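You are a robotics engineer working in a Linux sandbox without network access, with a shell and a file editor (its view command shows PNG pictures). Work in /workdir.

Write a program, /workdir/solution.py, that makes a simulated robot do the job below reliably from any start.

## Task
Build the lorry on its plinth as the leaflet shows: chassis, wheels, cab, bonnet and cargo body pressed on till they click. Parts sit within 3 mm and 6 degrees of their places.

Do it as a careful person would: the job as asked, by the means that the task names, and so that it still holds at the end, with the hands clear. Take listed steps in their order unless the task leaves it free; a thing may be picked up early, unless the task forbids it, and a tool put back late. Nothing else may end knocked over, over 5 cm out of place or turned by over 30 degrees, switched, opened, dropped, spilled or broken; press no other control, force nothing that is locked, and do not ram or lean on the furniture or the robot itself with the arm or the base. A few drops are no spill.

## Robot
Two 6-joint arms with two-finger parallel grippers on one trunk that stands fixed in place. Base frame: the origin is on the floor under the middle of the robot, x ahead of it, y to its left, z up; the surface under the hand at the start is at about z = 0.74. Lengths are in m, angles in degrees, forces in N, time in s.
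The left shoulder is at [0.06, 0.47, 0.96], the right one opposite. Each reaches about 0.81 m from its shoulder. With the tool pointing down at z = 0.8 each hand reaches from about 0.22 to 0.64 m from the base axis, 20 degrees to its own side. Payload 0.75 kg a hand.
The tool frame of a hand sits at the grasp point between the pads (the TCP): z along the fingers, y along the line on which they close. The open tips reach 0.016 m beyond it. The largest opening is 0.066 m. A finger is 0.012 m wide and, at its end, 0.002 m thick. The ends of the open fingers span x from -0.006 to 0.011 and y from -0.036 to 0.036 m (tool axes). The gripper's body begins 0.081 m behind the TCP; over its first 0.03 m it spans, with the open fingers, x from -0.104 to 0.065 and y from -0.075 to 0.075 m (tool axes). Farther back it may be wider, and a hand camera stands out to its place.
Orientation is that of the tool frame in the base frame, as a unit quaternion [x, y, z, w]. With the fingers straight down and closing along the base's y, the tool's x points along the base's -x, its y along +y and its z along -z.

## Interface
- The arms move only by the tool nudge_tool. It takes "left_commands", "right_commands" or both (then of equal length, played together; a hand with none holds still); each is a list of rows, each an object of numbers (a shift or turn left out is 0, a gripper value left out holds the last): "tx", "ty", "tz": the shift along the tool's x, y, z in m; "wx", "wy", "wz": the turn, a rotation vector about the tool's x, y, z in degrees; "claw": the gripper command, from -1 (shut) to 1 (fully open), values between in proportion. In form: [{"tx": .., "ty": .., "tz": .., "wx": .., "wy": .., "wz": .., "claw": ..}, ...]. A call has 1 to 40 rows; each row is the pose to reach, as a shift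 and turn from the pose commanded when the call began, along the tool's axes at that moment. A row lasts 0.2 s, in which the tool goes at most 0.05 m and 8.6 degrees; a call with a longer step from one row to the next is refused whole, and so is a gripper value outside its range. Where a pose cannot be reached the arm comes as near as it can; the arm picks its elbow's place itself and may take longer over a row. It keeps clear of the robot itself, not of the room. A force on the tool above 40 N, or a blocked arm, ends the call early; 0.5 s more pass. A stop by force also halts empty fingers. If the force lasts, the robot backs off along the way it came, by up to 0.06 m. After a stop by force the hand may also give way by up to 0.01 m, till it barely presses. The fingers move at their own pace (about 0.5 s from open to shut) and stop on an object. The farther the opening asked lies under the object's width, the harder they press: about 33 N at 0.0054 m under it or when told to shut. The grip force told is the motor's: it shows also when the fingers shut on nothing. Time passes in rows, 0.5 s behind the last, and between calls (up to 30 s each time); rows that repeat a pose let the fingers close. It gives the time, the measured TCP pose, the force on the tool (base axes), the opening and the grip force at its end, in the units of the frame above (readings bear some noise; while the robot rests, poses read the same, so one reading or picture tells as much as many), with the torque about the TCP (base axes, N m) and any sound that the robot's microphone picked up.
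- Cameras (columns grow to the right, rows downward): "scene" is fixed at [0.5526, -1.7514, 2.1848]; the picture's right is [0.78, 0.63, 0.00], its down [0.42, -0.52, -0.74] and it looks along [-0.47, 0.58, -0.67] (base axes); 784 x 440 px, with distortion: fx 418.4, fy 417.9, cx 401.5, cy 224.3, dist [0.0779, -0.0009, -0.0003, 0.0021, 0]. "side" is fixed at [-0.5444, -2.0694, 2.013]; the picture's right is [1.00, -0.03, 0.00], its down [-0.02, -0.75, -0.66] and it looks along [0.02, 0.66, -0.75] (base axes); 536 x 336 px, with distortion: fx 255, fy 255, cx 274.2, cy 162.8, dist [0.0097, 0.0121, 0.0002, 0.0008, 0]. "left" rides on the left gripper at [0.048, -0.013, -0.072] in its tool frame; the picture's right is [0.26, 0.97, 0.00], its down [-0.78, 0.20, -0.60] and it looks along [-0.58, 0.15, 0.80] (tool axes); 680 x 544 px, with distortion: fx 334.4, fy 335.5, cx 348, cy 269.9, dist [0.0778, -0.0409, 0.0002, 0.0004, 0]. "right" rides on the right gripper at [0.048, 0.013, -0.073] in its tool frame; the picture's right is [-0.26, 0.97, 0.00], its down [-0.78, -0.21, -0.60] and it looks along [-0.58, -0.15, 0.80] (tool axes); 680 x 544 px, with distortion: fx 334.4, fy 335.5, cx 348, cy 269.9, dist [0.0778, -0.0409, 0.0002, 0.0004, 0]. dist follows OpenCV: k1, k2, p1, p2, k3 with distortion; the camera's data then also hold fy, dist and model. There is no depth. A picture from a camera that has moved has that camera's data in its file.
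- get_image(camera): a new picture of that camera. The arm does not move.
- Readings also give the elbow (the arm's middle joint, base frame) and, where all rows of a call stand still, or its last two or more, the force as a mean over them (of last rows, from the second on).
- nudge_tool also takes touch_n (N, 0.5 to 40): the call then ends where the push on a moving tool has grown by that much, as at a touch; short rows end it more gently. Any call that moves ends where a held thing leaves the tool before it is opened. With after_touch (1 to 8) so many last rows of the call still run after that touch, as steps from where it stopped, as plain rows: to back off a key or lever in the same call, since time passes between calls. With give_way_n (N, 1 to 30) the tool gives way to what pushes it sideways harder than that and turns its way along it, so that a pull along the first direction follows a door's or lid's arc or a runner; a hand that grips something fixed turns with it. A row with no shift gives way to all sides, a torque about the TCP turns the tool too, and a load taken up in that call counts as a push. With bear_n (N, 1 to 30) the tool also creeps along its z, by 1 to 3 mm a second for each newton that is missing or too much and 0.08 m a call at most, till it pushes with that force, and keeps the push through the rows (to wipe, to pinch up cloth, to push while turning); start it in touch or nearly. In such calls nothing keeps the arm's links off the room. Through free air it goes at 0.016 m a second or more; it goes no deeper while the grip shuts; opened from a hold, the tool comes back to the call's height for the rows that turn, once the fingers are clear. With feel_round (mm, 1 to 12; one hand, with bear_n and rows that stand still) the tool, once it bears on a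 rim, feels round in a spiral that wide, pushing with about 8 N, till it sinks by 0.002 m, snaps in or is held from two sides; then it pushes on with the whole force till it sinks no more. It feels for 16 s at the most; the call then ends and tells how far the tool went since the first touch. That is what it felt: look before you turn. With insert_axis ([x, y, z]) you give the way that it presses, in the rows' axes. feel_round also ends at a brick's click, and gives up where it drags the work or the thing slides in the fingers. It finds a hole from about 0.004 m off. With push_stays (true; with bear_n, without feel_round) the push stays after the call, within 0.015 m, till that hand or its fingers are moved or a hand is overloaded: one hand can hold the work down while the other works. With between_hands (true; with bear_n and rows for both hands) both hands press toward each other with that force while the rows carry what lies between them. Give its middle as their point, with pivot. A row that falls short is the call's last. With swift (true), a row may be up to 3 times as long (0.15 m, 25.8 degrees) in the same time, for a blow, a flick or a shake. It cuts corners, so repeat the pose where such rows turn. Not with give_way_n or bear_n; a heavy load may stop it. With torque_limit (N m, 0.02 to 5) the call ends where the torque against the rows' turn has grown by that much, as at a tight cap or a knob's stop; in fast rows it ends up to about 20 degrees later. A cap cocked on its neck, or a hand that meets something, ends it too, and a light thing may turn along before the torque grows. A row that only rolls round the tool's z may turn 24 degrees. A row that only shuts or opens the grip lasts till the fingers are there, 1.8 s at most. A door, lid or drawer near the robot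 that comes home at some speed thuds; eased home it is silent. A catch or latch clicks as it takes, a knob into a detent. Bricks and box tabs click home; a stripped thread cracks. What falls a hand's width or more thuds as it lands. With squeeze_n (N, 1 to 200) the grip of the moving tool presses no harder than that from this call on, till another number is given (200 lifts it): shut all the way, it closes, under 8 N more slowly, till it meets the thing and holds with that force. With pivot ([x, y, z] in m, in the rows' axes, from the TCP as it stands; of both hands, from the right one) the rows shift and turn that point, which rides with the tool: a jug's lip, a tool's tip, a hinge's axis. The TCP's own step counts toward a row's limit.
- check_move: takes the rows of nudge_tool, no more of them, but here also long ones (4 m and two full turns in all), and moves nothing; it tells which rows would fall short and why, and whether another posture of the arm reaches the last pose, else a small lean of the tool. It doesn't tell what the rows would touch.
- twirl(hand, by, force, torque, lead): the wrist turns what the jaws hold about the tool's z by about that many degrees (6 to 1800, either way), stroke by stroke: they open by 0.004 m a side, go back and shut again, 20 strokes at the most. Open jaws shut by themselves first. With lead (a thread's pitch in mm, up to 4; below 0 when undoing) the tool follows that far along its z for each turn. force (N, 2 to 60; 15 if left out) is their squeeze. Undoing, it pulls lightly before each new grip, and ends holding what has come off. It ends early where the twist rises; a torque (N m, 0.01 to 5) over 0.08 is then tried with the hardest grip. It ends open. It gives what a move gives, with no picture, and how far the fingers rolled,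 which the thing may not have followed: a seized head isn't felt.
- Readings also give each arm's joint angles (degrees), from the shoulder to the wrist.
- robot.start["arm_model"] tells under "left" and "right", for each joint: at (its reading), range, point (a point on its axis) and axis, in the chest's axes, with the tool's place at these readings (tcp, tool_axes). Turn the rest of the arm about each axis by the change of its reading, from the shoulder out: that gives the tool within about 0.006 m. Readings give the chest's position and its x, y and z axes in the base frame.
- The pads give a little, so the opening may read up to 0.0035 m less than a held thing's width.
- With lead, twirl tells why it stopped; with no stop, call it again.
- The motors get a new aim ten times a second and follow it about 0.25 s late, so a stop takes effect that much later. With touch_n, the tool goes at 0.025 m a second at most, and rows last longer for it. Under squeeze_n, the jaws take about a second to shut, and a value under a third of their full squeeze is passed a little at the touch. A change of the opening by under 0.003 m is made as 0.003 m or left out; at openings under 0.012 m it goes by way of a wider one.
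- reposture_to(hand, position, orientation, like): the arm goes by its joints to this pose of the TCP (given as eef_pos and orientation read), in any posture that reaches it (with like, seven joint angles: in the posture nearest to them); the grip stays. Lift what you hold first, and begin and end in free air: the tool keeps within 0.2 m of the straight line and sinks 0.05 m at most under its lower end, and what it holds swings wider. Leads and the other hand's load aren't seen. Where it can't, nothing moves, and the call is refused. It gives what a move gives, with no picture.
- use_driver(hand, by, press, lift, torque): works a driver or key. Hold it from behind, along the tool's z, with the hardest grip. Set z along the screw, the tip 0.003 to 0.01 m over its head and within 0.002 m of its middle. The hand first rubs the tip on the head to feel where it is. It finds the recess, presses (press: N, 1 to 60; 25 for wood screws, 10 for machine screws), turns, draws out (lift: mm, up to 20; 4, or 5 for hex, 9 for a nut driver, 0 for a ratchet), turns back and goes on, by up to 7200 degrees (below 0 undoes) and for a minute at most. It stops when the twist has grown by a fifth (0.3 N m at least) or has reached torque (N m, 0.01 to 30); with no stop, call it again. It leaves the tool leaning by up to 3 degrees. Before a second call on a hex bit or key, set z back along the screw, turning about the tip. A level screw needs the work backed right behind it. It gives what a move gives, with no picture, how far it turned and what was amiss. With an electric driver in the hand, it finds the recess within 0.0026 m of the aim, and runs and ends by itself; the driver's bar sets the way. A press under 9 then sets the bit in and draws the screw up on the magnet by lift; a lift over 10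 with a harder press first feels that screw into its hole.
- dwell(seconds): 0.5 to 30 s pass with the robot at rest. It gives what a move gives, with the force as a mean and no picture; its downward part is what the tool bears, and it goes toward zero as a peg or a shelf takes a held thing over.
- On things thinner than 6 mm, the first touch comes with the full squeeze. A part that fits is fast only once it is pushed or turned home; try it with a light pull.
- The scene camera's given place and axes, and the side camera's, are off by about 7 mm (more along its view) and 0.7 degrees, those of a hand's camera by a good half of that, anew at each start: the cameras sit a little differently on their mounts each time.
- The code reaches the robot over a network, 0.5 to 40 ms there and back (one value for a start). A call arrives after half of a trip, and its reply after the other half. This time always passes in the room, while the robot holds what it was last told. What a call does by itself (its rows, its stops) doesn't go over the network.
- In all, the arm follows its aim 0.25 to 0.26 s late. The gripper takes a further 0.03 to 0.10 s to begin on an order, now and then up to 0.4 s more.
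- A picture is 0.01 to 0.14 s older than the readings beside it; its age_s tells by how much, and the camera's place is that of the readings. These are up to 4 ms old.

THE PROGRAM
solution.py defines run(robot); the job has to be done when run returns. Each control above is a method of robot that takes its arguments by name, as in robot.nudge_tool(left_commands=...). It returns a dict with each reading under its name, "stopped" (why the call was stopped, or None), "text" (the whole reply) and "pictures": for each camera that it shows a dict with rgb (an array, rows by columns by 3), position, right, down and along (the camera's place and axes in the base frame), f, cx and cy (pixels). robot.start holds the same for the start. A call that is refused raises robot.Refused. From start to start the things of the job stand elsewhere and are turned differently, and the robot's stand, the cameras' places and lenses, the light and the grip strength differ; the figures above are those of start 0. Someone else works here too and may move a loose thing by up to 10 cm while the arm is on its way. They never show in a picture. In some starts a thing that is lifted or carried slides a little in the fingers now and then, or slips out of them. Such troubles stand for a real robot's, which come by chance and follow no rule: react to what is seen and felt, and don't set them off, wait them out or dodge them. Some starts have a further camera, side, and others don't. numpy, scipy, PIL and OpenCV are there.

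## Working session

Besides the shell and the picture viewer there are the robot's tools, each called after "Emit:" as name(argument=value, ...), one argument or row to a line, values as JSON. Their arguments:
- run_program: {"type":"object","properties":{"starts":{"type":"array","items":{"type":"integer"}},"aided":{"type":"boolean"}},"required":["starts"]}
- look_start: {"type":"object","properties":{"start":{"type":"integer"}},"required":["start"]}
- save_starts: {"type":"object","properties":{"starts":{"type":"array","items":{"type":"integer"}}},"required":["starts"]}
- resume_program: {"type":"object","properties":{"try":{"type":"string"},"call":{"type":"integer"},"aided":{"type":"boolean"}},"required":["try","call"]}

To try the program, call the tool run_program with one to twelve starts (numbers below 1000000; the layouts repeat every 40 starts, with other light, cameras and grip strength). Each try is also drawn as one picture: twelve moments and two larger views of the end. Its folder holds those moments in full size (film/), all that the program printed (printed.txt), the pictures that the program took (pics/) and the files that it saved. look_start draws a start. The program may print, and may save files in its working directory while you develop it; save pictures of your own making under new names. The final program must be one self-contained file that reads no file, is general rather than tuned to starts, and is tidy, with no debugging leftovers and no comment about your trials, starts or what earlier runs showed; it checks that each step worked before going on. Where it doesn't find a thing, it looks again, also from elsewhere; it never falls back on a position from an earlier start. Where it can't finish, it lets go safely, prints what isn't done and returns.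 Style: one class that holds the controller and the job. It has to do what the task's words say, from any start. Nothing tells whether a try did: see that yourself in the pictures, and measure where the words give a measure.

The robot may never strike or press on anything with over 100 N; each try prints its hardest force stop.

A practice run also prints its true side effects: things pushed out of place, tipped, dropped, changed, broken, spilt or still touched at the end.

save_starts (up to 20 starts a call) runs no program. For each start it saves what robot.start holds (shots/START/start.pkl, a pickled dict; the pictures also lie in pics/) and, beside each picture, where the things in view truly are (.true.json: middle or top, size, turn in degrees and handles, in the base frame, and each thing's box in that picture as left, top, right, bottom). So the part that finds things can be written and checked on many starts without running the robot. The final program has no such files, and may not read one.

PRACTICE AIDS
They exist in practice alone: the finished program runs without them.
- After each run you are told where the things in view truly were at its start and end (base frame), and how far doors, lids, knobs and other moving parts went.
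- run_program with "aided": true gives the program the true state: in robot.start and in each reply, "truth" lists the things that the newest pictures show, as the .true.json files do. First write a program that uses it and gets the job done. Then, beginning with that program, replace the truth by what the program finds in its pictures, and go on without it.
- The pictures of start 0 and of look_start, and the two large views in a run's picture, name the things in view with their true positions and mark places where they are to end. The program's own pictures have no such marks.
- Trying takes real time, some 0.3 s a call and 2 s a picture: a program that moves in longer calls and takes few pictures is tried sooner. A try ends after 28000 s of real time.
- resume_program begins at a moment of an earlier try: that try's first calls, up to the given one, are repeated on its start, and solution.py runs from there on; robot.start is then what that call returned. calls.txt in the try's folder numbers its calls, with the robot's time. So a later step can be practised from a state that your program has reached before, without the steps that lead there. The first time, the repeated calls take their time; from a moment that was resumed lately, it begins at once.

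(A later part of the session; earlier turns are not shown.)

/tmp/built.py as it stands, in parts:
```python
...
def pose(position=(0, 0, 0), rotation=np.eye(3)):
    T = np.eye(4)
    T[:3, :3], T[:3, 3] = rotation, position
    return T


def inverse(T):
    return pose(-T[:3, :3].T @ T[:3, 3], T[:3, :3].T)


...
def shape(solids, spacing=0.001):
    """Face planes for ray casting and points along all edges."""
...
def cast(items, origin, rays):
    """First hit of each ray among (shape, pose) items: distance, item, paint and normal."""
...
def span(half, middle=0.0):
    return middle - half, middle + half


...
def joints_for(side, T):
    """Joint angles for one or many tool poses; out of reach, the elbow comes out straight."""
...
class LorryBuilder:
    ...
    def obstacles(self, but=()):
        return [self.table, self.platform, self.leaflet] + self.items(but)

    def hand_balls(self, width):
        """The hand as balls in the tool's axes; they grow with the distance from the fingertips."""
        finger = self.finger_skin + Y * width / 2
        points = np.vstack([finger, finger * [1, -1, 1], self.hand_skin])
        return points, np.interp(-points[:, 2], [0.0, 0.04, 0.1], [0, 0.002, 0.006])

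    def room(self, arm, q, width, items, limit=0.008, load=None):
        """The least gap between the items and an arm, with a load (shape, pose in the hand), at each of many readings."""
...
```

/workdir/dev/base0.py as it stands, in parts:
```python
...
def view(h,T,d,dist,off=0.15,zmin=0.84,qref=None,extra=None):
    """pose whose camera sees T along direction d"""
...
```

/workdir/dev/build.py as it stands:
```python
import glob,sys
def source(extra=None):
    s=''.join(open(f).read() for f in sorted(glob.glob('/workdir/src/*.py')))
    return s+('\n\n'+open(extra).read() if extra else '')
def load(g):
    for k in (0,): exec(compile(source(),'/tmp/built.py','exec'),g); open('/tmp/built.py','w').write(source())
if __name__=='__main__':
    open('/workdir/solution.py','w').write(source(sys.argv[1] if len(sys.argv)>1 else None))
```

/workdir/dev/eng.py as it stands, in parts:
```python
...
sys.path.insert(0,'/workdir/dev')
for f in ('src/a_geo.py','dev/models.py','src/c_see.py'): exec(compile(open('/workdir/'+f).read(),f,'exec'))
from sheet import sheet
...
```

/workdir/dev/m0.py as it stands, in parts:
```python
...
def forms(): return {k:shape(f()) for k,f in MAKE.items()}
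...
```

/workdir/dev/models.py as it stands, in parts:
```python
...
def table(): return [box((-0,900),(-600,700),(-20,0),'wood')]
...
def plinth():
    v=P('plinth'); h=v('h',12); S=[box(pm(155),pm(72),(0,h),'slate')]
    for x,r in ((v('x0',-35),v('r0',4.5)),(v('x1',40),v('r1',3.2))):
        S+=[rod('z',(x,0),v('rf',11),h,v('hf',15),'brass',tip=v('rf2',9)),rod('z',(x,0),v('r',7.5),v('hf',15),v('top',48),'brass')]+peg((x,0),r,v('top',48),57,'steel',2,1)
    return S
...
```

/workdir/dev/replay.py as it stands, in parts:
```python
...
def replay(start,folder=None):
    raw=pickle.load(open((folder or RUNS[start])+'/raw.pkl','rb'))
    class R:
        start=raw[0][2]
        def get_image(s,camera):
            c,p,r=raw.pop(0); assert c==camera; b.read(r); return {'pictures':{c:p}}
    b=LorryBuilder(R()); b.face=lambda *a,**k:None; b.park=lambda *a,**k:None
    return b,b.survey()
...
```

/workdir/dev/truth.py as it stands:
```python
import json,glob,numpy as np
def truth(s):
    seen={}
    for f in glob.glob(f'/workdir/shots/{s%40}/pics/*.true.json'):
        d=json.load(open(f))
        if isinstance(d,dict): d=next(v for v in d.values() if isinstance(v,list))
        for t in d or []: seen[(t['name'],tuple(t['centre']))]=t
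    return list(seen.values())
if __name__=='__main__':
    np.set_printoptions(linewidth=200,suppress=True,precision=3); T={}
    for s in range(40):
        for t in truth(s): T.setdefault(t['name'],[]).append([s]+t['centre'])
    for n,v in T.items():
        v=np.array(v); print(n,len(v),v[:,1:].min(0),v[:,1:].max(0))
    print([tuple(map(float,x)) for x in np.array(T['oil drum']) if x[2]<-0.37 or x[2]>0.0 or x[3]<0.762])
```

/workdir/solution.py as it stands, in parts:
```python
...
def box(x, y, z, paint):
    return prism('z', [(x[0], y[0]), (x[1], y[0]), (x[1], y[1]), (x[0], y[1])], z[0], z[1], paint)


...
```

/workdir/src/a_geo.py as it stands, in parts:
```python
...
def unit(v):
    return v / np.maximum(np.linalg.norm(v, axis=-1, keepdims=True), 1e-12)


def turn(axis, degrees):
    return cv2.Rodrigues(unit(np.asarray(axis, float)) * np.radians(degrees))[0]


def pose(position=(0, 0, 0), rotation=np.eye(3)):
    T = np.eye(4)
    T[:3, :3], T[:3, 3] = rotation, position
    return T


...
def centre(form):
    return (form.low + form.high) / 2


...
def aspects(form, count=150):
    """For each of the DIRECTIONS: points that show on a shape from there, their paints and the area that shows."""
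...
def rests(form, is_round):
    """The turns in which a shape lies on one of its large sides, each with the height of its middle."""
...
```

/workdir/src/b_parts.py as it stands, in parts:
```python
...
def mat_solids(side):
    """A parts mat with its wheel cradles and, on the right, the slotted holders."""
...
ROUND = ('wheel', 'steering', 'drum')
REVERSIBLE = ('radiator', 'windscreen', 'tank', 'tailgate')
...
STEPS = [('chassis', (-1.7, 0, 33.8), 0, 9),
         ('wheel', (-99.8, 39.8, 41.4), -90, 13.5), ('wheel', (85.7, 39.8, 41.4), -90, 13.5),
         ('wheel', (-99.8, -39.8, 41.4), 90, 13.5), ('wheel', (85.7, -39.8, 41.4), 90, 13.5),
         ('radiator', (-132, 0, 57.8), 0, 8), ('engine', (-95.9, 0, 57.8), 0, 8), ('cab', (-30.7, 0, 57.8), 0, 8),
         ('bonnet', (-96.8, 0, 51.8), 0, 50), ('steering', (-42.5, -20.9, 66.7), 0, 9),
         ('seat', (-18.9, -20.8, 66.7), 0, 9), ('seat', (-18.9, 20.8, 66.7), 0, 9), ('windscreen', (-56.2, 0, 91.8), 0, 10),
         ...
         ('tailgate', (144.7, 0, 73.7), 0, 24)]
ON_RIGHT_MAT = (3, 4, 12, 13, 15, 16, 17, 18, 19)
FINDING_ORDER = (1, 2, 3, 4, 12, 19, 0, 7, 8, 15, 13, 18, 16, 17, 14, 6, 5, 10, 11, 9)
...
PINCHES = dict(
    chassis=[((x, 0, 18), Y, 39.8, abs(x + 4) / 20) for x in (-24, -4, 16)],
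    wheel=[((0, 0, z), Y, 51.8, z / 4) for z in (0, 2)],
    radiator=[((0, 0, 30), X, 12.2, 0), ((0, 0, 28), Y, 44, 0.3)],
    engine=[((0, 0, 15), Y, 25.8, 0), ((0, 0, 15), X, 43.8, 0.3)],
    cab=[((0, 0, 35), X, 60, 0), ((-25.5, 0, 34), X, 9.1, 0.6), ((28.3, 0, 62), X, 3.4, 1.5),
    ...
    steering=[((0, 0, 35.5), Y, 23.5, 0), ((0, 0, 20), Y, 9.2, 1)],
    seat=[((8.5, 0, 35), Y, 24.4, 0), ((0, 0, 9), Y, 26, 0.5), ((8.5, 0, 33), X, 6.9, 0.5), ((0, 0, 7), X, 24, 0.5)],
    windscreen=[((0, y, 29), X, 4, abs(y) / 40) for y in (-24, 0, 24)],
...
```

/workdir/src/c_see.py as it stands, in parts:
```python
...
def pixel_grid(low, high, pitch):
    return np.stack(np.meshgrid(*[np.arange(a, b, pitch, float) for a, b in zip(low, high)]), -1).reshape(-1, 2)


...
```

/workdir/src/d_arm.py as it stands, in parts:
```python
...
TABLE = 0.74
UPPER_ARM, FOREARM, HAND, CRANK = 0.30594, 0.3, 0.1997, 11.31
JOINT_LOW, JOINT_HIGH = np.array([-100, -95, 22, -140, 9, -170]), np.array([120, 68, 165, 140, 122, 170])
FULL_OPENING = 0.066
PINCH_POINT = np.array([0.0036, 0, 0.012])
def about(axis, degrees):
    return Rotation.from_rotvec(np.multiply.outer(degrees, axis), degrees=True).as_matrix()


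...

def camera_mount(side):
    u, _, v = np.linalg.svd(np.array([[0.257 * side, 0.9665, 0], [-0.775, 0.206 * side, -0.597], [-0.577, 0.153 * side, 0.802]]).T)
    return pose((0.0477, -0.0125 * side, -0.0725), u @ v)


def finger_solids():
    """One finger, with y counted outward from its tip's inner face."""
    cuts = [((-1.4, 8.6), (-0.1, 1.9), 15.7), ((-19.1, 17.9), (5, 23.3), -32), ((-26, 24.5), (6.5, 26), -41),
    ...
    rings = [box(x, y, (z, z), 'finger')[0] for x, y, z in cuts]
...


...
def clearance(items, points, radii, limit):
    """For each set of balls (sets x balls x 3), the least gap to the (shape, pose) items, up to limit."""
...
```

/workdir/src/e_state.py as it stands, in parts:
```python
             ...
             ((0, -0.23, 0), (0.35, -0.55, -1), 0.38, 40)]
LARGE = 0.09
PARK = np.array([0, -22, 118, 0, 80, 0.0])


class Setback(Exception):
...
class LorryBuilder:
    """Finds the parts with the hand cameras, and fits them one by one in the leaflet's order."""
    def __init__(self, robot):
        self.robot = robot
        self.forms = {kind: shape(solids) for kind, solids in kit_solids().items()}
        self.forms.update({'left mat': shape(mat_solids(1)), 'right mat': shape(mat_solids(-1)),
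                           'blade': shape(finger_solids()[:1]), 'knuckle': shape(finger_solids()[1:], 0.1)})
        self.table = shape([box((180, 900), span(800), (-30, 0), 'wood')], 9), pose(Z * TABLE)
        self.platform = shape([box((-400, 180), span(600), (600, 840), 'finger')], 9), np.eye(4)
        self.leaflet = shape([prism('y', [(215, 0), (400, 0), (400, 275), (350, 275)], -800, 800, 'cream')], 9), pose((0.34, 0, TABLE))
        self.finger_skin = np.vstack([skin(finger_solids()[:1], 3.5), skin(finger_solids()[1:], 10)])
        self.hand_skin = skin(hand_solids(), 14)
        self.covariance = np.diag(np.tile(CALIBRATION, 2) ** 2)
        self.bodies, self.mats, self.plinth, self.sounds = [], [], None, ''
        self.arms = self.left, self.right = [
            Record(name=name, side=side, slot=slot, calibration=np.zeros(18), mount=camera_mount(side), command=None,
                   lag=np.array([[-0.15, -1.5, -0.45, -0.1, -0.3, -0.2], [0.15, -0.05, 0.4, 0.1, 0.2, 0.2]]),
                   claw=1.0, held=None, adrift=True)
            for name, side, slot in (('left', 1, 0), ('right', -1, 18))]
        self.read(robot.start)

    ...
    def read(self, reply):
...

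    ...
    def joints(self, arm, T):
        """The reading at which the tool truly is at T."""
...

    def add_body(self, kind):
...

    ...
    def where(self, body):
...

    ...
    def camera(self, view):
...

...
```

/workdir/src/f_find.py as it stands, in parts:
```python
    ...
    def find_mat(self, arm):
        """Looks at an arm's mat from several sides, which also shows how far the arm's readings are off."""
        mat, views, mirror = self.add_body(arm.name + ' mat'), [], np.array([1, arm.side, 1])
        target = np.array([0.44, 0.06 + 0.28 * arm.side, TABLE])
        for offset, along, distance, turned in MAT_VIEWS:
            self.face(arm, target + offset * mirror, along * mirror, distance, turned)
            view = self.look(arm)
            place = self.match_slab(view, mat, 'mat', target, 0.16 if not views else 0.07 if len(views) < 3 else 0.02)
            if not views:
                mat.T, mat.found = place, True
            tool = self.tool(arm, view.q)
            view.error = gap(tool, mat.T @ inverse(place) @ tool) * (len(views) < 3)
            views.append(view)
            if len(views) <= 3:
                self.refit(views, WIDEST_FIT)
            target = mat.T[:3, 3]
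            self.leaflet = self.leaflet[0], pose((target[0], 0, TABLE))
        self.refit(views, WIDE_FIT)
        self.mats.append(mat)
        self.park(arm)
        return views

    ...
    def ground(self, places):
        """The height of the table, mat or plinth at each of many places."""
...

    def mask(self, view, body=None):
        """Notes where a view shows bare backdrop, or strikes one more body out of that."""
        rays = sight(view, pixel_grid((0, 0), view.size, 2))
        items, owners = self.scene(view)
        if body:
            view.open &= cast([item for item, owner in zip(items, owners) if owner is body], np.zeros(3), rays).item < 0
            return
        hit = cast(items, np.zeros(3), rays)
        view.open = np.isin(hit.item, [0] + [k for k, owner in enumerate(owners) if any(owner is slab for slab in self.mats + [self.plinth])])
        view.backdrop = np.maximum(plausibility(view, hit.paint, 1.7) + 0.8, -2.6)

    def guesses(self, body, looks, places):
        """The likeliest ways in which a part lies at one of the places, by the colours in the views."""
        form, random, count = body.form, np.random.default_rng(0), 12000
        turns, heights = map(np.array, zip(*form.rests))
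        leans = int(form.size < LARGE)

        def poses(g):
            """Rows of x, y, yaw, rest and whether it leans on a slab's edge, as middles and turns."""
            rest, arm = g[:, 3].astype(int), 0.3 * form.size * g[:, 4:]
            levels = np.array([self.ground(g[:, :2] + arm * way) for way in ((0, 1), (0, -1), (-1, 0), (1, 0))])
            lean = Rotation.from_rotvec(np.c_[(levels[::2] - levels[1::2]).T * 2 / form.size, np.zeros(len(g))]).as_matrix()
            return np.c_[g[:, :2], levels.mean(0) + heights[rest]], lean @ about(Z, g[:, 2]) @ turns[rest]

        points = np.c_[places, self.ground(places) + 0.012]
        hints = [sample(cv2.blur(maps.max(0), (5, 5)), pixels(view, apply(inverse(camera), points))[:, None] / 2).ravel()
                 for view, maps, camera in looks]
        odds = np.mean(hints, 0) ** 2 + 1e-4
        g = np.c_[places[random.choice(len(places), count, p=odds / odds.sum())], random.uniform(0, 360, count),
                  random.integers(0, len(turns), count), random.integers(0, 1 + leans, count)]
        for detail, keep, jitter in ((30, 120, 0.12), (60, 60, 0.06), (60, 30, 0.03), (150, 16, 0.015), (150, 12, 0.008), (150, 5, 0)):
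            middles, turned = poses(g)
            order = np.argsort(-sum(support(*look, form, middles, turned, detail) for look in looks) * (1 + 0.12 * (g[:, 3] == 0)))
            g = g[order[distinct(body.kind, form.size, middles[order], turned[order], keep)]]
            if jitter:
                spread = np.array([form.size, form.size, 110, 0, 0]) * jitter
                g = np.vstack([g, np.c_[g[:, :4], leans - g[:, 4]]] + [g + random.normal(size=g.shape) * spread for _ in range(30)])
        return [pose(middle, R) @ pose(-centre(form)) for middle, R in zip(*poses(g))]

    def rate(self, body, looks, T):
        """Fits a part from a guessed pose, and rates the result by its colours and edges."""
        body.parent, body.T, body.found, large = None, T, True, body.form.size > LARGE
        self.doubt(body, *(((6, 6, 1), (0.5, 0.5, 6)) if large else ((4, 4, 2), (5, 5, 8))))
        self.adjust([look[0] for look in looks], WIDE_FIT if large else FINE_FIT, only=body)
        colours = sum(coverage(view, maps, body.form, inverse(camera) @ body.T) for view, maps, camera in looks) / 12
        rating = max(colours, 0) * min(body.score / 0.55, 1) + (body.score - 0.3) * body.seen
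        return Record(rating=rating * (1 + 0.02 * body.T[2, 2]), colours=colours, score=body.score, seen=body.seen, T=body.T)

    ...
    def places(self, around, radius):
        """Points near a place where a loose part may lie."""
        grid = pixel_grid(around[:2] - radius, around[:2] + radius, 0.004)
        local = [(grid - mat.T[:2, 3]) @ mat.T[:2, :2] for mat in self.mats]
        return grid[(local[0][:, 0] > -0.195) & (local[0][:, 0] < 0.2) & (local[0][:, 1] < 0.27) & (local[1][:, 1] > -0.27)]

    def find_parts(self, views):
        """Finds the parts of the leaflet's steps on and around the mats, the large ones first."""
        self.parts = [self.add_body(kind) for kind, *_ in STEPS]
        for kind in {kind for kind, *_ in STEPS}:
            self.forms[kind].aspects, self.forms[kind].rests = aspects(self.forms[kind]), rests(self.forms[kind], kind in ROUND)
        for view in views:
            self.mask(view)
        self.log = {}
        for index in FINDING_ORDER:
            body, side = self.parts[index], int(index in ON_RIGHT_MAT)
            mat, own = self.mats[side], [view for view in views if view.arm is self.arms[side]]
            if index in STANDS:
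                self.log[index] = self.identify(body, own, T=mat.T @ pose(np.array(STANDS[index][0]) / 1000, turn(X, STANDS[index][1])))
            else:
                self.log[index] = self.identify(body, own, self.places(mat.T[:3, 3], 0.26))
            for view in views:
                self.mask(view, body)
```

```bash
cd /workdir && python3 - <<'E'
p='src/f_find.py'; s=open(p).read()
s=s.replace("(((6, 6, 1), (0.5, 0.5, 6)) if large","(((6, 6, 0.1), (0.05, 0.05, 6)) if large")
s=s.replace("(150, 5, 0))","(150, 5 + 3 * leans, 0))")
s=s.replace("        hit = cast(items, np.zeros(3), rays)\n        view.open","        hit = cast(items + [(self.leaflet[0], inverse(self.camera(view)) @ self.leaflet[1])], np.zeros(3), rays)\n        view.open")
s=s.replace("(local[0][:, 0] < 0.2)","(local[0][:, 0] < 0.19)")
s=s.replace("            self.leaflet = self.leaflet[0], pose((target[0], 0, TABLE))\n","            self.table, self.leaflet = ((form, pose((target[0], 0, TABLE))) for form, _ in (self.table, self.leaflet))\n")
open(p,'w').write(s)
p='src/e_state.py'; s=open(p).read()
s=s.replace("shape([box((180, 900), span(800), (-30, 0), 'wood')], 9), pose(Z * TABLE)","shape([box((-205, 450), span(800), (-30, 0), 'wood')], 9), pose((0.34, 0, TABLE))")
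open(p,'w').write(s)
E
export OMP_NUM_THREADS=1 OPENBLAS_NUM_THREADS=1
(python3 dev/chk_find.py 0 3 5 6 11 13 17 20 >/tmp/o1 & sleep 1; python3 dev/chk_find.py 0 24 27 28 31 36 39 >/tmp/o2; wait); cat /tmp/o1 /tmp/o2 | cut -c1-150 | sed 's/\[array.*//' | grep -v "^start.*time" ; grep -c start /tmp/o1 /tmp/o2
```

```text
   BAD 17 drum [-0.   1.1 -0.8] tilt 117/65 dyaw 0 402 c367 e0.54 | 397 c372 e0.51 | 153 c310 e0.28
   BAD 9 steering [0.  0.5 0. ] tilt 101/84 dyaw 0 78 c138 e0.31 | 78 c123 e0.32 | -1 c1 e0.30
/tmp/o1:7
/tmp/o2:6
```

```bash
cd /workdir
grep -v "^ *$" runs/008_start5/printed.txt | grep -i -m6 -B1 -A6 "measured one" | cut -c1-400 | head -40; python3 - <<'E'
import pickle
raw=pickle.load(open('/workdir/runs/009_start5/raw.pkl','rb'))
print(raw[3][2]['text']); print(raw[3][2].keys())
E
```

```text
chest axes: [[1.0, 0.0, -0.0002], [0.0, 1.0, 0.0001], [0.0002, -0.0001, 1.0]]
STOP stopped in row 3 (left hand): the held thing left the tool; the commanded pose is now the measured one
left [52.9 33.5 96.2  3.3 50.3 53.5] [-0.2  1.2 -0.5  0.   0.2 -0.3]
[1.4, -1.9, 0.8] 0.0 25.2
time: 98.0
left_eef_pos: [0.3226, 0.1108, 0.7784]
left_orientation: [-0.024, 0.999, -0.007, -0.022]
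left_force: [1.4, -1.9, 0.8]
--
chest axes: [[1.0, 0.0, 0.0], [0.0, 1.0, 0.0], [0.0, 0.0, 1.0]]
stopped in row 3 (left hand): the held thing left the tool; the commanded pose is now the measured one
left cmd [0.3223 0.1084 0.8857] err mm [ -1.7   3.9 -19.7] rot [ 2.04  1.83 -0.19] F [-0.7, 0.4, -2.6] q [52.6, 26.1, 0.0, 91.3, 3.1, 65.4, 53.7] None []
real 107.59374833106995 101.3
time: 33.5
left_eef_pos: [0.4315, 0.4282, 0.9411]
left_orientation: [-0.004, 0.997, -0.072, -0.01]
left_force: [1.9, -0.1, -0.3]
left_ft_torque: [0.01, 0.07, -0.01]
left_gripper_width: 0.0661
left_grip_force: 0.0
left_joint angles: [2.0, 7.3, 0.0, 104.4, 8.9, 69.4, -0.8]
left_elbow: [0.157, 0.4669, 1.2501]
right_eef_pos: [0.3152, -0.4702, 1.0244]
right_orientation: [-0.001, 1.0, 0.001, 0.022]
right_force: [1.4, -0.1, -1.0]
right_ft_torque: [-0.02, 0.04, 0.0]
right_gripper_width: 0.0661
right_grip_force: 0.0
right_joint angles: [-0.1, -20.9, 0.0, 118.2, 0.1, 80.2, -0.3]
right_elbow: [0.009, -0.4701, 1.261]
left joints allow a turn about the tool's z of: [170.0, -170.0]
chest position: [-0.0001, 0.0, 0.9601]
chest axes: [[1.0, 0.0, 0.0], [0.0, 1.0, 0.0], [0.0, 0.0, 1.0]]
dict_keys(['stopped', 'text', 'time', 'left_eef_pos', 'left_orientation', 'left_force', 'left_ft_torque', 'left_gripper_width', 'left_grip_force', 'left_joint angles', 'left_elbow', 'right_eef_pos', 'right_orientation', 'right_force', 'right_ft_torque', 'right_gripper_width', 'right_grip_force', 'right_joint angles', 'right_elbow', "left joints allow a turn about the tool's z of", 'chest position', 'chest axes'])
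```

```bash
cd /workdir && python3 - <<'E'
p='src/a_geo.py'; s=open(p).read()
s=s.replace('''    T = np.eye(4)
    T[:3, :3], T[:3, 3] = rotation, position
    return T
''','''    T = np.tile(np.eye(4), np.broadcast_shapes(np.shape(position)[:-1], np.shape(rotation)[:-2]) + (1, 1))
    T[..., :3, :3], T[..., :3, 3] = rotation, position
    return T
''')
open(p,'w').write(s)
p='src/b_parts.py'; s=open(p).read()
s=s.replace("ON_RIGHT_MAT =","CARRIERS = dict(steering=7, seat=7, windscreen=7, roof=7, drum=15, tailgate=15)\nON_RIGHT_MAT =")
open(p,'w').write(s)
E
cat > src/h_plan.py <<'E'

    # ------------------------------------------------------------ choosing grasps

    def grasps(self, kind):
        """All tool poses, in a part's axes, that pinch it and touch it nowhere else."""
        form, rows = self.forms[kind], []
        for point, axis, width, cost in PINCHES[kind]:
            turns = about(axis, np.arange(0, 360, 7.5)) @ np.array([np.cross(axis, -Z), axis, -Z]).T
            turns = np.concatenate([turns, turns @ turn(Z, 180)])
            tools, width = pose(np.array(point) / 1000 - turns @ PINCH_POINT, turns), width / 1000
            for opening, back in ((width + 0.002, 0), (width + 0.009, 0), (width + 0.009, 0.012), (width + 0.009, 0.025)):
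                points, radii = self.hand_balls(min(opening, FULL_OPENING))
                points = (points - Z * back) @ np.swapaxes(tools[:, :3, :3], 1, 2) + tools[:, None, :3, 3]
                tools = tools[clearance([(form, np.eye(4))], points, radii / 2, 0.001) > 0]
            rows += [(T, width, cost) for T in tools]
        tools, widths, costs = map(np.array, zip(*rows))
        spins = np.arange(0, 360, 15 if kind in ROUND else 180 if kind in REVERSIBLE else 360)
        return Record(tools=tools, widths=widths, costs=costs, twins=pose(rotation=about(Z, spins)))

    def awkwardness(self, arm, tools, lift):
        """A cost for each of many grasping poses, from the joints' limits, the tool's slant and the table."""
        poses = np.stack([tools, pose(lift) @ tools, tools @ pose(-Z * HOVER)])
        costs = np.full(tools.shape[:-2], np.inf)
        lowest = tools[..., 2, 3] + (tools[..., 2, :3] @ self.hand_corners.T).min(-1)
        above = (lowest > TABLE) & (tools[..., 2, 2] < 0.2)
        q = self.joints(arm, poses[:, above]) if above.any() else np.zeros((3, 0, 6))
        margins = np.minimum(q - JOINT_LOW, JOINT_HIGH - q).min(0)
        strain = (np.exp(-np.maximum(margins, 0) / [8, 8, 18, 15, 10, 10]) * [1, 1, 2, 1, 1.5, 1]).sum(-1)
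        costs[above] = np.where(margins.min(-1) > 0, strain + 2 * (1 + tools[above][:, 2, 2]), np.inf)
        return costs

    def ratings(self, arm, body, T, lift, play):
        """For each grasp of a part posed at T: its cost, and the like-looking turn of the part that it needs."""
        grasps, items = body.form.grasps, self.obstacles([body])
        tools = T @ grasps.twins @ grasps.tools[:, None]
        costs, checked = self.awkwardness(arm, tools, lift), np.zeros(tools.shape[:2], bool)
        rows = np.arange(len(costs))
        for _ in range(6):
            twin = costs.argmin(1)
            due = np.isfinite(costs[rows, twin]) & ~checked[rows, twin]
            for width in set(grasps.widths[due]):
                k = np.flatnonzero(due & (grasps.widths == width))
                at = tools[k, twin[k]]
                way = np.stack([at, pose(lift / 3) @ at] + [at @ pose(-Z * back) for back in (0.015, 0.03, HOVER)], 1)
                gaps = self.room(arm, self.joints(arm, way.reshape(-1, 4, 4)), opening_for(width, play), items, 0.006)
                gaps = gaps.reshape(len(k), -1).min(1)
                costs[k, twin[k]] += np.where(gaps > 0, 3 * (1 - gaps / 0.006) ** 2, np.inf)
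                checked[k, twin[k]] = True
        costs[~checked] = np.inf
        return Record(costs=costs.min(1), twins=grasps.twins[costs.argmin(1)])

    def best_grasp(self, body, starts, ends):
        """The cheapest grasp of either arm, given both arms' ratings at the start and at the end."""
        grasps = body.form.grasps
        totals = np.array([start.costs + end.costs + grasps.costs for start, end in zip(starts, ends)])
        a, k = np.unravel_index(totals.argmin(), totals.shape)
        return Record(cost=totals[a, k], arm=self.arms[a], tool=grasps.tools[k], width=grasps.widths[k],
                      start=starts[a].twins[k], end=ends[a].twins[k], stop=None)

    def free_spots(self, body):
        """A few level places, well within an arm's reach, with room to set a part down."""
        grid, radius = pixel_grid((0.28, -0.56), (0.6, 0.6), 0.02), body.form.size / 2
        levels = np.array([self.ground(grid + way * radius * 0.8) for way in unit(pixel_grid((-1, -1), (2, 2), 1))])
        points = np.c_[grid, levels[0] + 0.017]
        others = [(other.form, self.where(other)) for other in self.parts if other.found and other is not body]
        stands = [(self.forms[arm.name + ' stands'], mat.T) for arm, mat in zip(self.arms, self.mats)]
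        gaps = clearance(others + stands, points[:, None], np.array([radius]), 0.05)
        inside = np.abs(grid[:, 0] - self.table[1][0, 3]) < 0.17 - radius
        good = (np.ptp(levels, axis=0) == 0) & (levels[0] < TABLE + 0.01) & (gaps > 0.004) & inside
        spots = []
        for arm in self.arms:
            worth = np.where(good, gaps - 0.25 * np.abs(np.hypot(grid[:, 0] - 0.06, grid[:, 1] - 0.47 * arm.side) - 0.4), -np.inf)
            worth[grid[:, 1] * arm.side < 0] = -np.inf
            while np.isfinite(worth.max()) and len(spots) < 4 + 4 * (arm is self.right):
                spots.append(points[worth.argmax()] - Z * 0.017)
                worth[np.linalg.norm(grid - spots[-1][:2], axis=1) < 0.06] = -np.inf
        return spots

    def plan(self, body, goal, lift):
        """The grasp that takes a part to its goal or, where there is none, to a better way of lying on the table."""
        form, grasps = body.form, body.form.grasps
        starts = [self.ratings(arm, body, self.where(body), Z * LIFT, PICK_PLAY) for arm in self.arms]
        ends = [self.ratings(arm, body, goal, lift, DROP_PLAY) for arm in self.arms]
        best = self.best_grasp(body, starts, ends)
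        if best.cost < REGRASP_COST:
            return best
        stops = np.array([pose(spot + Z * height, turn(Z, yaw) @ R) @ pose(-centre(form)) for spot in self.free_spots(body)
                          for R, height in form.rests for yaw in range(0, 360, 360 if body.kind in ROUND and abs(R[2, 2]) > 0.9 else 15)])
        if not len(stops):
            return best
        twins = grasps.twins[::1 + 2 * (body.kind in ROUND)]
        at = [np.array([self.awkwardness(arm, stop @ twins @ grasps.tools[:, None], Z * LIFT).min(1) for stop in stops]) + grasps.costs
              for arm in self.arms]
        first, second = (np.min([(a + rating.costs).min(1) for a, rating in zip(at, both)], 0) for both in (starts, ends))
        detour = 40 - 10 * stops[:, 2, 2]
        totals = first + np.minimum(second, detour)
        for k in np.argsort(totals)[:10]:
            if totals[k] + REGRASP_COST / 2 >= best.cost:
                break
            drops, picks = ([self.ratings(arm, body, stops[k], Z * LIFT, play) for arm in self.arms] for play in (DROP_PLAY, PICK_PLAY))
            option = self.best_grasp(body, starts, drops)
            option.cost += min(self.best_grasp(body, picks, ends).cost, detour[k]) + REGRASP_COST / 2
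            if option.cost < best.cost:
                best, best.stop = option, stops[k]
        return best
E
python3 - <<'E'
p='/workdir/src/d_arm.py'; s=open(p).read()
s=s.replace('''def camera_mount(side):''','''def opening_for(width, play):
    return float(np.clip(width + 2 * play, 0.013, FULL_OPENING))


def camera_mount(side):''')
open(p,'w').write(s)
p='/workdir/src/e_state.py'; s=open(p).read()
s=s.replace("LARGE = 0.09\n","LARGE = 0.09\nHOVER, LIFT, PICK_PLAY, DROP_PLAY = 0.045, 0.03, 0.005, 0.002\nREGRASP_COST = 7\n")
s=s.replace('''        self.forms.update({'left mat': shape(mat_solids(1)), 'right mat': shape(mat_solids(-1)),
                           'blade': shape(finger_solids()[:1]), 'knuckle': shape(finger_solids()[1:], 0.1)})
''','''        self.forms.update(blade=shape(finger_solids()[:1]), knuckle=shape(finger_solids()[1:], 0.1))
        for name, side in (('left', 1), ('right', -1)):
            self.forms.update({name + ' mat': shape(mat_solids(side)), name + ' stands': shape(mat_solids(side)[1:], 9)})
''')
s=s.replace('''        self.covariance = np.diag(np.tile''','''        self.hand_corners = (points := self.hand_balls(0.01)[0])[ConvexHull(points).vertices]
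        for kind in PINCHES:
            form = self.forms[kind]
            form.aspects, form.rests, form.grasps = aspects(form), rests(form, kind in ROUND), self.grasps(kind)
        self.covariance = np.diag(np.tile''')
open(p,'w').write(s)
p='/workdir/src/f_find.py'; s=open(p).read()
s=s.replace('''        for kind in {kind for kind, *_ in STEPS}:
            self.forms[kind].aspects, self.forms[kind].rests = aspects(self.forms[kind]), rests(self.forms[kind], kind in ROUND)
''','')
open(p,'w').write(s)
E
cat >> dev/replay.py <<'E'
def state(s):
    """survey state with the parts found (cached)"""
    f=f'/workdir/dev/cache/state{s}.pkl'; os.makedirs('/workdir/dev/cache',exist_ok=True)
    if not os.path.exists(f):
        b,views=replay(s); b.parts=[b.add_body(k) for k,*_ in STEPS]
        for p,T in zip(b.parts,pickle.load(open(f'/tmp/found{s}.pkl','rb'))): p.T,p.found=T,True
        pickle.dump(dict(T=[x.T for x in b.bodies],cal=[a.calibration for a in b.arms],reply=b.reply),open(f,'wb'))
    d=pickle.load(open(f,'rb'))
    class R: start=d['reply']
    b=LorryBuilder(R())
    for k,T in zip(['left mat','right mat','plinth']+[x[0] for x in STEPS],d['T']): x=b.add_body(k); x.T,x.found=T,True
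    b.mats,b.plinth,b.parts=b.bodies[:2],b.bodies[2],b.bodies[3:]
    for a,c in zip(b.arms,d['cal']): a.calibration=c
    b.table,b.leaflet=((form,pose((b.mats[0].T[0,3],0,TABLE))) for form,_ in (b.table,b.leaflet))
    return b
E
cat > dev/chk_plan.py <<'E'
exec(open('/workdir/dev/replay.py').read())
def nominal(i): return pose(np.array(STEPS[i][1])/1000,turn(X,STEPS[i][2]))
def go(s,shift):
    t=time.time(); b=state(s); out=[]; x0=b.plinth.T[0,3]
    if shift: b.plinth.T[0,3]=max(min(x0,shift),x0-0.115)
    for i,p in enumerate(b.parts):
        goal=b.plinth.T@nominal(i); txt=''
        for k in range(4):
            g=b.plan(p,goal,goal[:3,2]*(STEPS[i][3]/1000+0.015))
            if not np.isfinite(g.cost): txt+='XX'; break
            tilt=lambda T:np.degrees(np.arccos(-T[2,2]))
            txt+='%s%.1f(%.0f/%.0f)'%(g.arm.name[0].upper(),g.cost,tilt(p.T@g.start@g.tool),tilt((goal if g.stop is None else g.stop)@g.end@g.tool))
            if g.stop is None: break
            p.T=g.stop; txt+='>'
        out.append(p.kind[:4]+' '+txt); p.T=goal
    print(s,'x %.3f->%.3f y %.3f'%(x0,b.plinth.T[0,3],b.plinth.T[1,3]),'%.0fs'%(time.time()-t),' | '.join(out),flush=True)
if __name__=='__main__':
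    for s in sys.argv[2:]: go(int(s),float(sys.argv[1]))
E
export OMP_NUM_THREADS=1 OPENBLAS_NUM_THREADS=1
(python3 dev/chk_plan.py 0 3 5 13 >/tmp/o1 2>&1 & sleep 1; python3 dev/chk_plan.py 0 6 11 >/tmp/o2 2>&1; wait); cat /tmp/o1 /tmp/o2
```

```text
Traceback (most recent call last):
  File "/workdir/dev/chk_plan.py", line 18, in <module>
    for s in sys.argv[2:]: go(int(s),float(sys.argv[1]))
                           ~~^^^^^^^^^^^^^^^^^^^^^^^^^^^
  File "/workdir/dev/chk_plan.py", line 9, in go
    g=b.plan(p,goal,goal[:3,2]*(STEPS[i][3]/1000+0.015))
  File "/tmp/built.py", line 1209, in plan
    starts = [self.ratings(arm, body, self.where(body), Z * LIFT, PICK_PLAY) for arm in self.arms]
              ~~~~~~~~~~~~^^^^^^^^^^^^^^^^^^^^^^^^^^^^^^^^^^^^^^^^^^^^^^^^^^
  File "/tmp/built.py", line 1163, in ratings
    costs, checked = self.awkwardness(arm, tools, lift), np.zeros(tools.shape[:2], bool)
                     ~~~~~~~~~~~~~~~~^^^^^^^^^^^^^^^^^^
  File "/tmp/built.py", line 1153, in awkwardness
    q = self.joints(arm, poses[:, above]) if above.any() else np.zeros((3, 0, 6))
        ~~~~~~~~~~~^^^^^^^^^^^^^^^^^^^^^^
  File "/tmp/built.py", line 650, in joints
    q = joints_for(arm.side, T)
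  File "/tmp/built.py", line 509, in joints_for
    M = np.swapaxes(about(Z, waist) @ about(Y, lift + np.degrees(bend)), -1, -2) @ T[..., :3, :3]
                    ~~~~~^^^^^^^^^^
  File "/tmp/built.py", line 482, in about
    return Rotation.from_rotvec(np.multiply.outer(degrees, axis), degrees=True).as_matrix()
           ~~~~~~~~~~~~~~~~~~~~^^^^^^^^^^^^^^^^^^^^^^^^^^^^^^^^^^^^^^^^^^^^^^^^
  File "scipy/spatial/transform/_rotation.pyx", line 1280, in scipy.spatial.transform._rotation.Rotation.from_rotvec
ValueError: Expected `rot_vec` to have shape (3,) or (N, 3), got (3, 69, 3)
Traceback (most recent call last):
  File "/workdir/dev/chk_plan.py", line 18, in <module>
    for s in sys.argv[2:]: go(int(s),float(sys.argv[1]))
                           ~~^^^^^^^^^^^^^^^^^^^^^^^^^^^
  File "/workdir/dev/chk_plan.py", line 9, in go
    g=b.plan(p,goal,goal[:3,2]*(STEPS[i][3]/1000+0.015))
  File "/tmp/built.py", line 1209, in plan
    starts = [self.ratings(arm, body, self.where(body), Z * LIFT, PICK_PLAY) for arm in self.arms]
              ~~~~~~~~~~~~^^^^^^^^^^^^^^^^^^^^^^^^^^^^^^^^^^^^^^^^^^^^^^^^^^
  File "/tmp/built.py", line 1163, in ratings
    costs, checked = self.awkwardness(arm, tools, lift), np.zeros(tools.shape[:2], bool)
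                     ~~~~~~~~~~~~~~~~^^^^^^^^^^^^^^^^^^
  File "/tmp/built.py", line 1153, in awkwardness
    q = self.joints(arm, poses[:, above]) if above.any() else np.zeros((3, 0, 6))
        ~~~~~~~~~~~^^^^^^^^^^^^^^^^^^^^^^
  File "/tmp/built.py", line 650, in joints
    q = joints_for(arm.side, T)
  File "/tmp/built.py", line 509, in joints_for
    M = np.swapaxes(about(Z, waist) @ about(Y, lift + np.degrees(bend)), -1, -2) @ T[..., :3, :3]
                    ~~~~~^^^^^^^^^^
  File "/tmp/built.py", line 482, in about
    return Rotation.from_rotvec(np.multiply.outer(degrees, axis), degrees=True).as_matrix()
           ~~~~~~~~~~~~~~~~~~~~^^^^^^^^^^^^^^^^^^^^^^^^^^^^^^^^^^^^^^^^^^^^^^^^
  File "scipy/spatial/transform/_rotation.pyx", line 1280, in scipy.spatial.transform._rotation.Rotation.from_rotvec
ValueError: Expected `rot_vec` to have shape (3,) or (N, 3), got (3, 69, 3)
```

```bash
cd /workdir && python3 - <<'E'
p='src/d_arm.py'; s=open(p).read()
s=s.replace('''    return Rotation.from_rotvec(np.multiply.outer(degrees, axis), degrees=True).as_matrix()
''','''    """Turns about a unit axis by any array of angles."""
    K, angles = np.cross(np.eye(3), axis), np.radians(degrees)[..., None, None]
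    return np.eye(3) + np.sin(angles) * K + (1 - np.cos(angles)) * (K @ K)
''')
open(p,'w').write(s)
E
python3 - <<'E'
exec(open('/workdir/dev/replay.py').read())
print(np.abs(about(Y,30.)-turn(Y,30)).max(), about(Z,np.zeros((2,5))).shape)
E
export OMP_NUM_THREADS=1 OPENBLAS_NUM_THREADS=1
(python3 dev/chk_plan.py 0 3 5 13 >/tmp/o1 2>&1 & sleep 1; python3 dev/chk_plan.py 0 6 11 >/tmp/o2 2>&1; wait); cat /tmp/o1 /tmp/o2
```

```text
0.0 (2, 5, 3, 3)
3 x 0.354->0.354 y 0.050 119s chas L0.3(8/7) | whee L1.7(15/15) | whee L0.6(16/7) | whee R1.5(21/21) | whee R0.9(21/21) | radi L1.0(15/15) | engi L0.4(7/8) | cab L0.2(0/0) | bonn L0.5(7/8) | stee L1.2(1/0) | seat L33.7(7/8)>L33.7(8/8)>L33.7(8/8)>L33.7(8/8)> | seat L33.9(8/8)>L33.7(8/8)>L33.7(8/8)>L33.7(8/8)> | wind R0.5(15/15) | roof R3.4(8/8) | tank L3.1(20/23) | carg L0.6(11/15) | drum L3.7(37/38) | drum R1.5(15/15) | whee R7.4(7/8)>L3.2(23/22) | tail R3.5(38/38)
5 x 0.401->0.401 y 0.108 110s chas L0.3(0/0) | whee L1.0(14/15) | whee L0.4(16/7) | whee R1.3(34/33) | whee R1.5(27/37) | radi L0.3(9/8) | engi L0.9(9/7) | cab L0.2(0/0) | bonn L0.3(7/8) | stee L1.4(15/15) | seat L33.7(7/8)>L33.7(8/8)>L33.7(8/8)>L33.7(8/8)> | seat L33.7(7/8)>L33.7(8/8)>L33.7(8/8)>L33.7(8/8)> | wind R1.2(30/30) | roof R5.7(30/30) | tank L2.6(21/23) | carg L1.0(0/0) | drum L3.5(22/22) | drum R5.2(37/38) | whee R5.9(0/0)>L2.1(23/22) | tail R6.0(7/8)>L2.2(23/22)
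13 x 0.467->0.467 y 0.045 275s chas L0.7(15/15) | whee L0.7(7/17) | whee L0.8(21/21) | whee R1.1(34/33) | whee R1.5(21/33) | radi L0.4(15/15) | engi L0.6(2/0) | cab XX | bonn L0.4(0/0) | stee L1.8(7/7) | seat L36.6(43/45)>L33.6(0/0)>L33.6(0/0)>L33.6(0/0)> | seat L36.2(51/38)>L33.7(8/8)>L33.7(8/8)>L33.7(8/8)> | wind R1.2(22/23) | roof R5.6(30/30) | tank L33.9(8/8)>L33.7(8/8)>L33.7(8/8)>L33.7(8/8)> | carg R6.7(7/23)>L2.9(27/15) | drum R34.1(15/15)>R33.7(8/8)>L6.9(38/38)>L1.1(15/15) | drum R33.7(8/8)>L8.4(38/38)>L2.6(23/22) | whee R34.4(11/15)>R33.9(0/0)>R33.8(0/0)>R33.8(0/0)> | tail R33.8(7/8)>R33.7(8/8)>R33.7(8/8)>R33.7(8/8)>
6 x 0.467->0.467 y 0.065 203s chas L0.5(8/7) | whee L0.8(8/17) | whee L0.7(16/17) | whee R1.1(26/27) | whee R1.7(27/37) | radi L0.5(8/7) | engi L0.5(6/8) | cab L0.5(15/15) | bonn L0.3(0/0) | stee L1.5(1/0) | seat L33.7(1/0)>L33.7(0/0)>L33.7(0/0)>L33.7(0/0)> | seat L33.7(7/8)>L33.7(8/8)>L33.7(8/8)>L33.7(8/8)> | wind R1.3(30/30) | roof XX | tank L33.9(9/8)>L33.7(8/8)>L33.7(8/8)>L33.7(8/8)> | carg L2.4(15/15) | drum R9.0(7/8)>L5.3(45/45) | drum R35.2(46/45)>L8.1(45/45)>L1.9(22/22) | whee R34.0(7/8)>L10.0(38/38)>L3.4(23/22) | tail R11.0(7/8)>L7.1(52/52)
11 x 0.553->0.553 y 0.060 186s chas L1.4(23/22) | whee L0.8(15/21) | whee L1.4(15/33) | whee R1.8(33/33) | whee R35.5(45/45)>R33.7(0/0)>R33.7(0/0)>R33.7(0/0)> | radi L0.3(8/7) | engi L0.7(9/7) | cab L2.4(22/22) | bonn L0.6(15/15) | stee L2.2(22/22) | seat L35.4(38/53)>L33.7(0/0)>L33.7(0/0)>L33.7(0/0)> | seat L33.8(1/0)>L33.7(0/0)>L33.7(0/0)>L33.7(0/0)> | wind XX | roof XX | tank L34.3(21/22)>L33.7(8/8)>L33.7(8/8)>L33.7(8/8)> | carg R33.7(0/0)>R33.7(0/0)>R33.7(0/0)>R33.7(0/0)> | drum R34.5(23/23)>R33.6(0/0)>R33.6(0/0)>R33.6(0/0)> | drum R33.9(15/15)>R33.6(0/0)>R33.6(0/0)>R33.6(0/0)> | whee R34.1(8/8)>R33.7(0/0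)>R33.7(0/0)>R33.7(0/0)> | tail XX
```

```bash
cd /workdir
python3 - <<'E'
p='/workdir/src/b_parts.py'; s=open(p).read()
s=s.replace("seat=[((8.5, 0, 35), Y, 24.4, 0), ((0, 0, 9), Y, 26, 0.5),","seat=[((7.5, 0, 38), Y, 24.4, 0), ((5.5, 0, 39), Y, 24.4, 0.4), ((0, 0, 9), Y, 26, 0.5),")
open(p,'w').write(s)
p='/workdir/src/e_state.py'; s=open(p).read()
s=s.replace("0.045, 0.03, 0.005, 0.002","0.045, 0.03, 0.005, 0.0")
open(p,'w').write(s)
p='/workdir/src/h_plan.py'; s=open(p).read()
s=s.replace("q = self.joints(arm, poses[:, above]) if above.any() else np.zeros((3, 0, 6))","q = joints_for(arm.side, poses[:, above]) - np.degrees(arm.calibration[:6])")
s=s.replace("""        poses = np.stack([tools, pose(lift) @ tools, tools @ pose(-Z * HOVER)])
        costs = np.full(tools.shape[:-2], np.inf)
        lowest = tools[..., 2, 3] + (tools[..., 2, :3] @ self.hand_corners.T).min(-1)
        above = (lowest > TABLE) & (tools[..., 2, 2] < 0.2)
        q = joints_for(arm.side, poses[:, above]) - np.degrees(arm.calibration[:6])
""","""        costs = np.full(tools.shape[:-2], np.inf)
        wrist = tools[..., :3, 3] - tools[..., :3, 2] * HAND - [0.06, 0.47 * arm.side, 0.96]
        above = (tools[..., 2, 2] < 0.2) & (np.linalg.norm(wrist, axis=-1) < UPPER_ARM + FOREARM)
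        above[above] = tools[above][:, 2, 3] + (tools[above][:, 2, :3] @ self.hand_corners.T).min(-1) > TABLE
        tools = tools[above]
        q = joints_for(arm.side, np.stack([tools, pose(lift) @ tools, tools @ pose(-Z * HOVER)])) - np.degrees(arm.calibration[:6])
""").replace("tools[above][:, 2, 2]), np.inf)","tools[:, 2, 2]), np.inf)")
open(p,'w').write(s)
E
cat > /tmp/b.py <<'E'
exec(open('/workdir/dev/replay.py').read())
def nominal(i): return pose(np.array(STEPS[i][1])/1000,turn(X,STEPS[i][2]))
t=time.time(); b=state(5); print(time.time()-t,{k:len(b.forms[k].grasps.tools) for k in PINCHES})
xs=(0.36,0.38,0.40,0.42,0.44,0.46,0.50,0.56)
for p in b.parts: p.found=False
for m in b.mats: m.found=False
b.table,b.leaflet=((form,pose((.56,0,TABLE))) for form,_ in (b.table,b.leaflet))
for i,p in enumerate(b.parts):
    row=''
    for y in (0.0,0.05,0.1):
        for x in xs:
            b.plinth.T=pose((x,y,TABLE)); goal=b.plinth.T@nominal(i)
            c=[(b.ratings(a,p,goal,goal[:3,2]*(STEPS[i][3]/1000+.015),0).costs+p.form.grasps.costs).min() for a in b.arms]
            row+=''.join('.' if not np.isfinite(v) else str(min(9,int(v))) for v in c)+' '
        row+='| '
    print('%-10s'%p.kind,row,flush=True)
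    p.parent,p.T,p.found=b.plinth,nominal(i),True
E
python3 /tmp/b.py
```

```text
8.613040208816528 {'chassis': 142, 'wheel': 192, 'radiator': 192, 'engine': 192, 'cab': 354, 'bonnet': 44, 'steering': 160, 'seat': 444, 'windscreen': 288, 'roof': 288, 'tank': 384, 'cargo': 266, 'drum': 192, 'tailgate': 288}
chassis    00 00 00 00 00 00 00 11 | 00 00 00 01 01 01 02 0. | 02 03 0. 0. 0. 0. 0. 0. | 
wheel      01 01 01 01 01 01 02 02 | 01 02 02 03 03 04 02 04 | 04 0. 0. 0. 0. 0. 0. 0. | 
wheel      0. 0. 0. 0. 0. 0. 1. 2. | 0. 0. 0. 0. 0. 0. 0. 1. | 0. 0. 0. 0. 0. 0. 0. 0. | 
wheel      10 10 10 10 10 10 20 20 | 00 00 00 10 10 10 10 11 | 00 00 00 00 00 00 10 11 | 
wheel      .0 .0 .0 .0 .0 .0 .1 .2 | 10 20 20 .0 .0 .1 .1 .. | 00 00 01 11 21 21 .3 .. | 
radiator   00 00 00 00 00 00 00 00 | 00 00 00 00 00 00 00 00 | 00 00 00 00 00 00 00 01 | 
engine     00 00 00 00 00 00 00 11 | 00 00 00 00 00 01 02 0. | 01 02 03 0. 0. 0. 0. 0. | 
cab        00 00 00 00 00 00 00 11 | 00 00 00 00 00 00 00 02 | 00 00 00 00 00 01 01 03 | 
bonnet     00 00 00 00 00 00 00 00 | 00 00 00 00 00 00 01 01 | 01 01 01 01 02 02 0. 0. | 
steering   10 11 11 11 21 21 22 .2 | 01 11 11 12 12 12 12 2. | 1. 1. 1. 13 14 1. 1. 1. | 
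seat       33 33 33 33 33 43 43 54 | 33 33 33 33 34 34 34 45 | 34 34 34 34 34 35 3. 3. | 
seat       33 33 33 33 33 34 34 44 | 34 34 34 34 34 34 3. 3. | 3. 3. 3. 3. 3. 3. 3. 3. | 
Still running in the background as job /tmp/bash_jobs.1000/e0558bb40bc1 (pid 3706).
```

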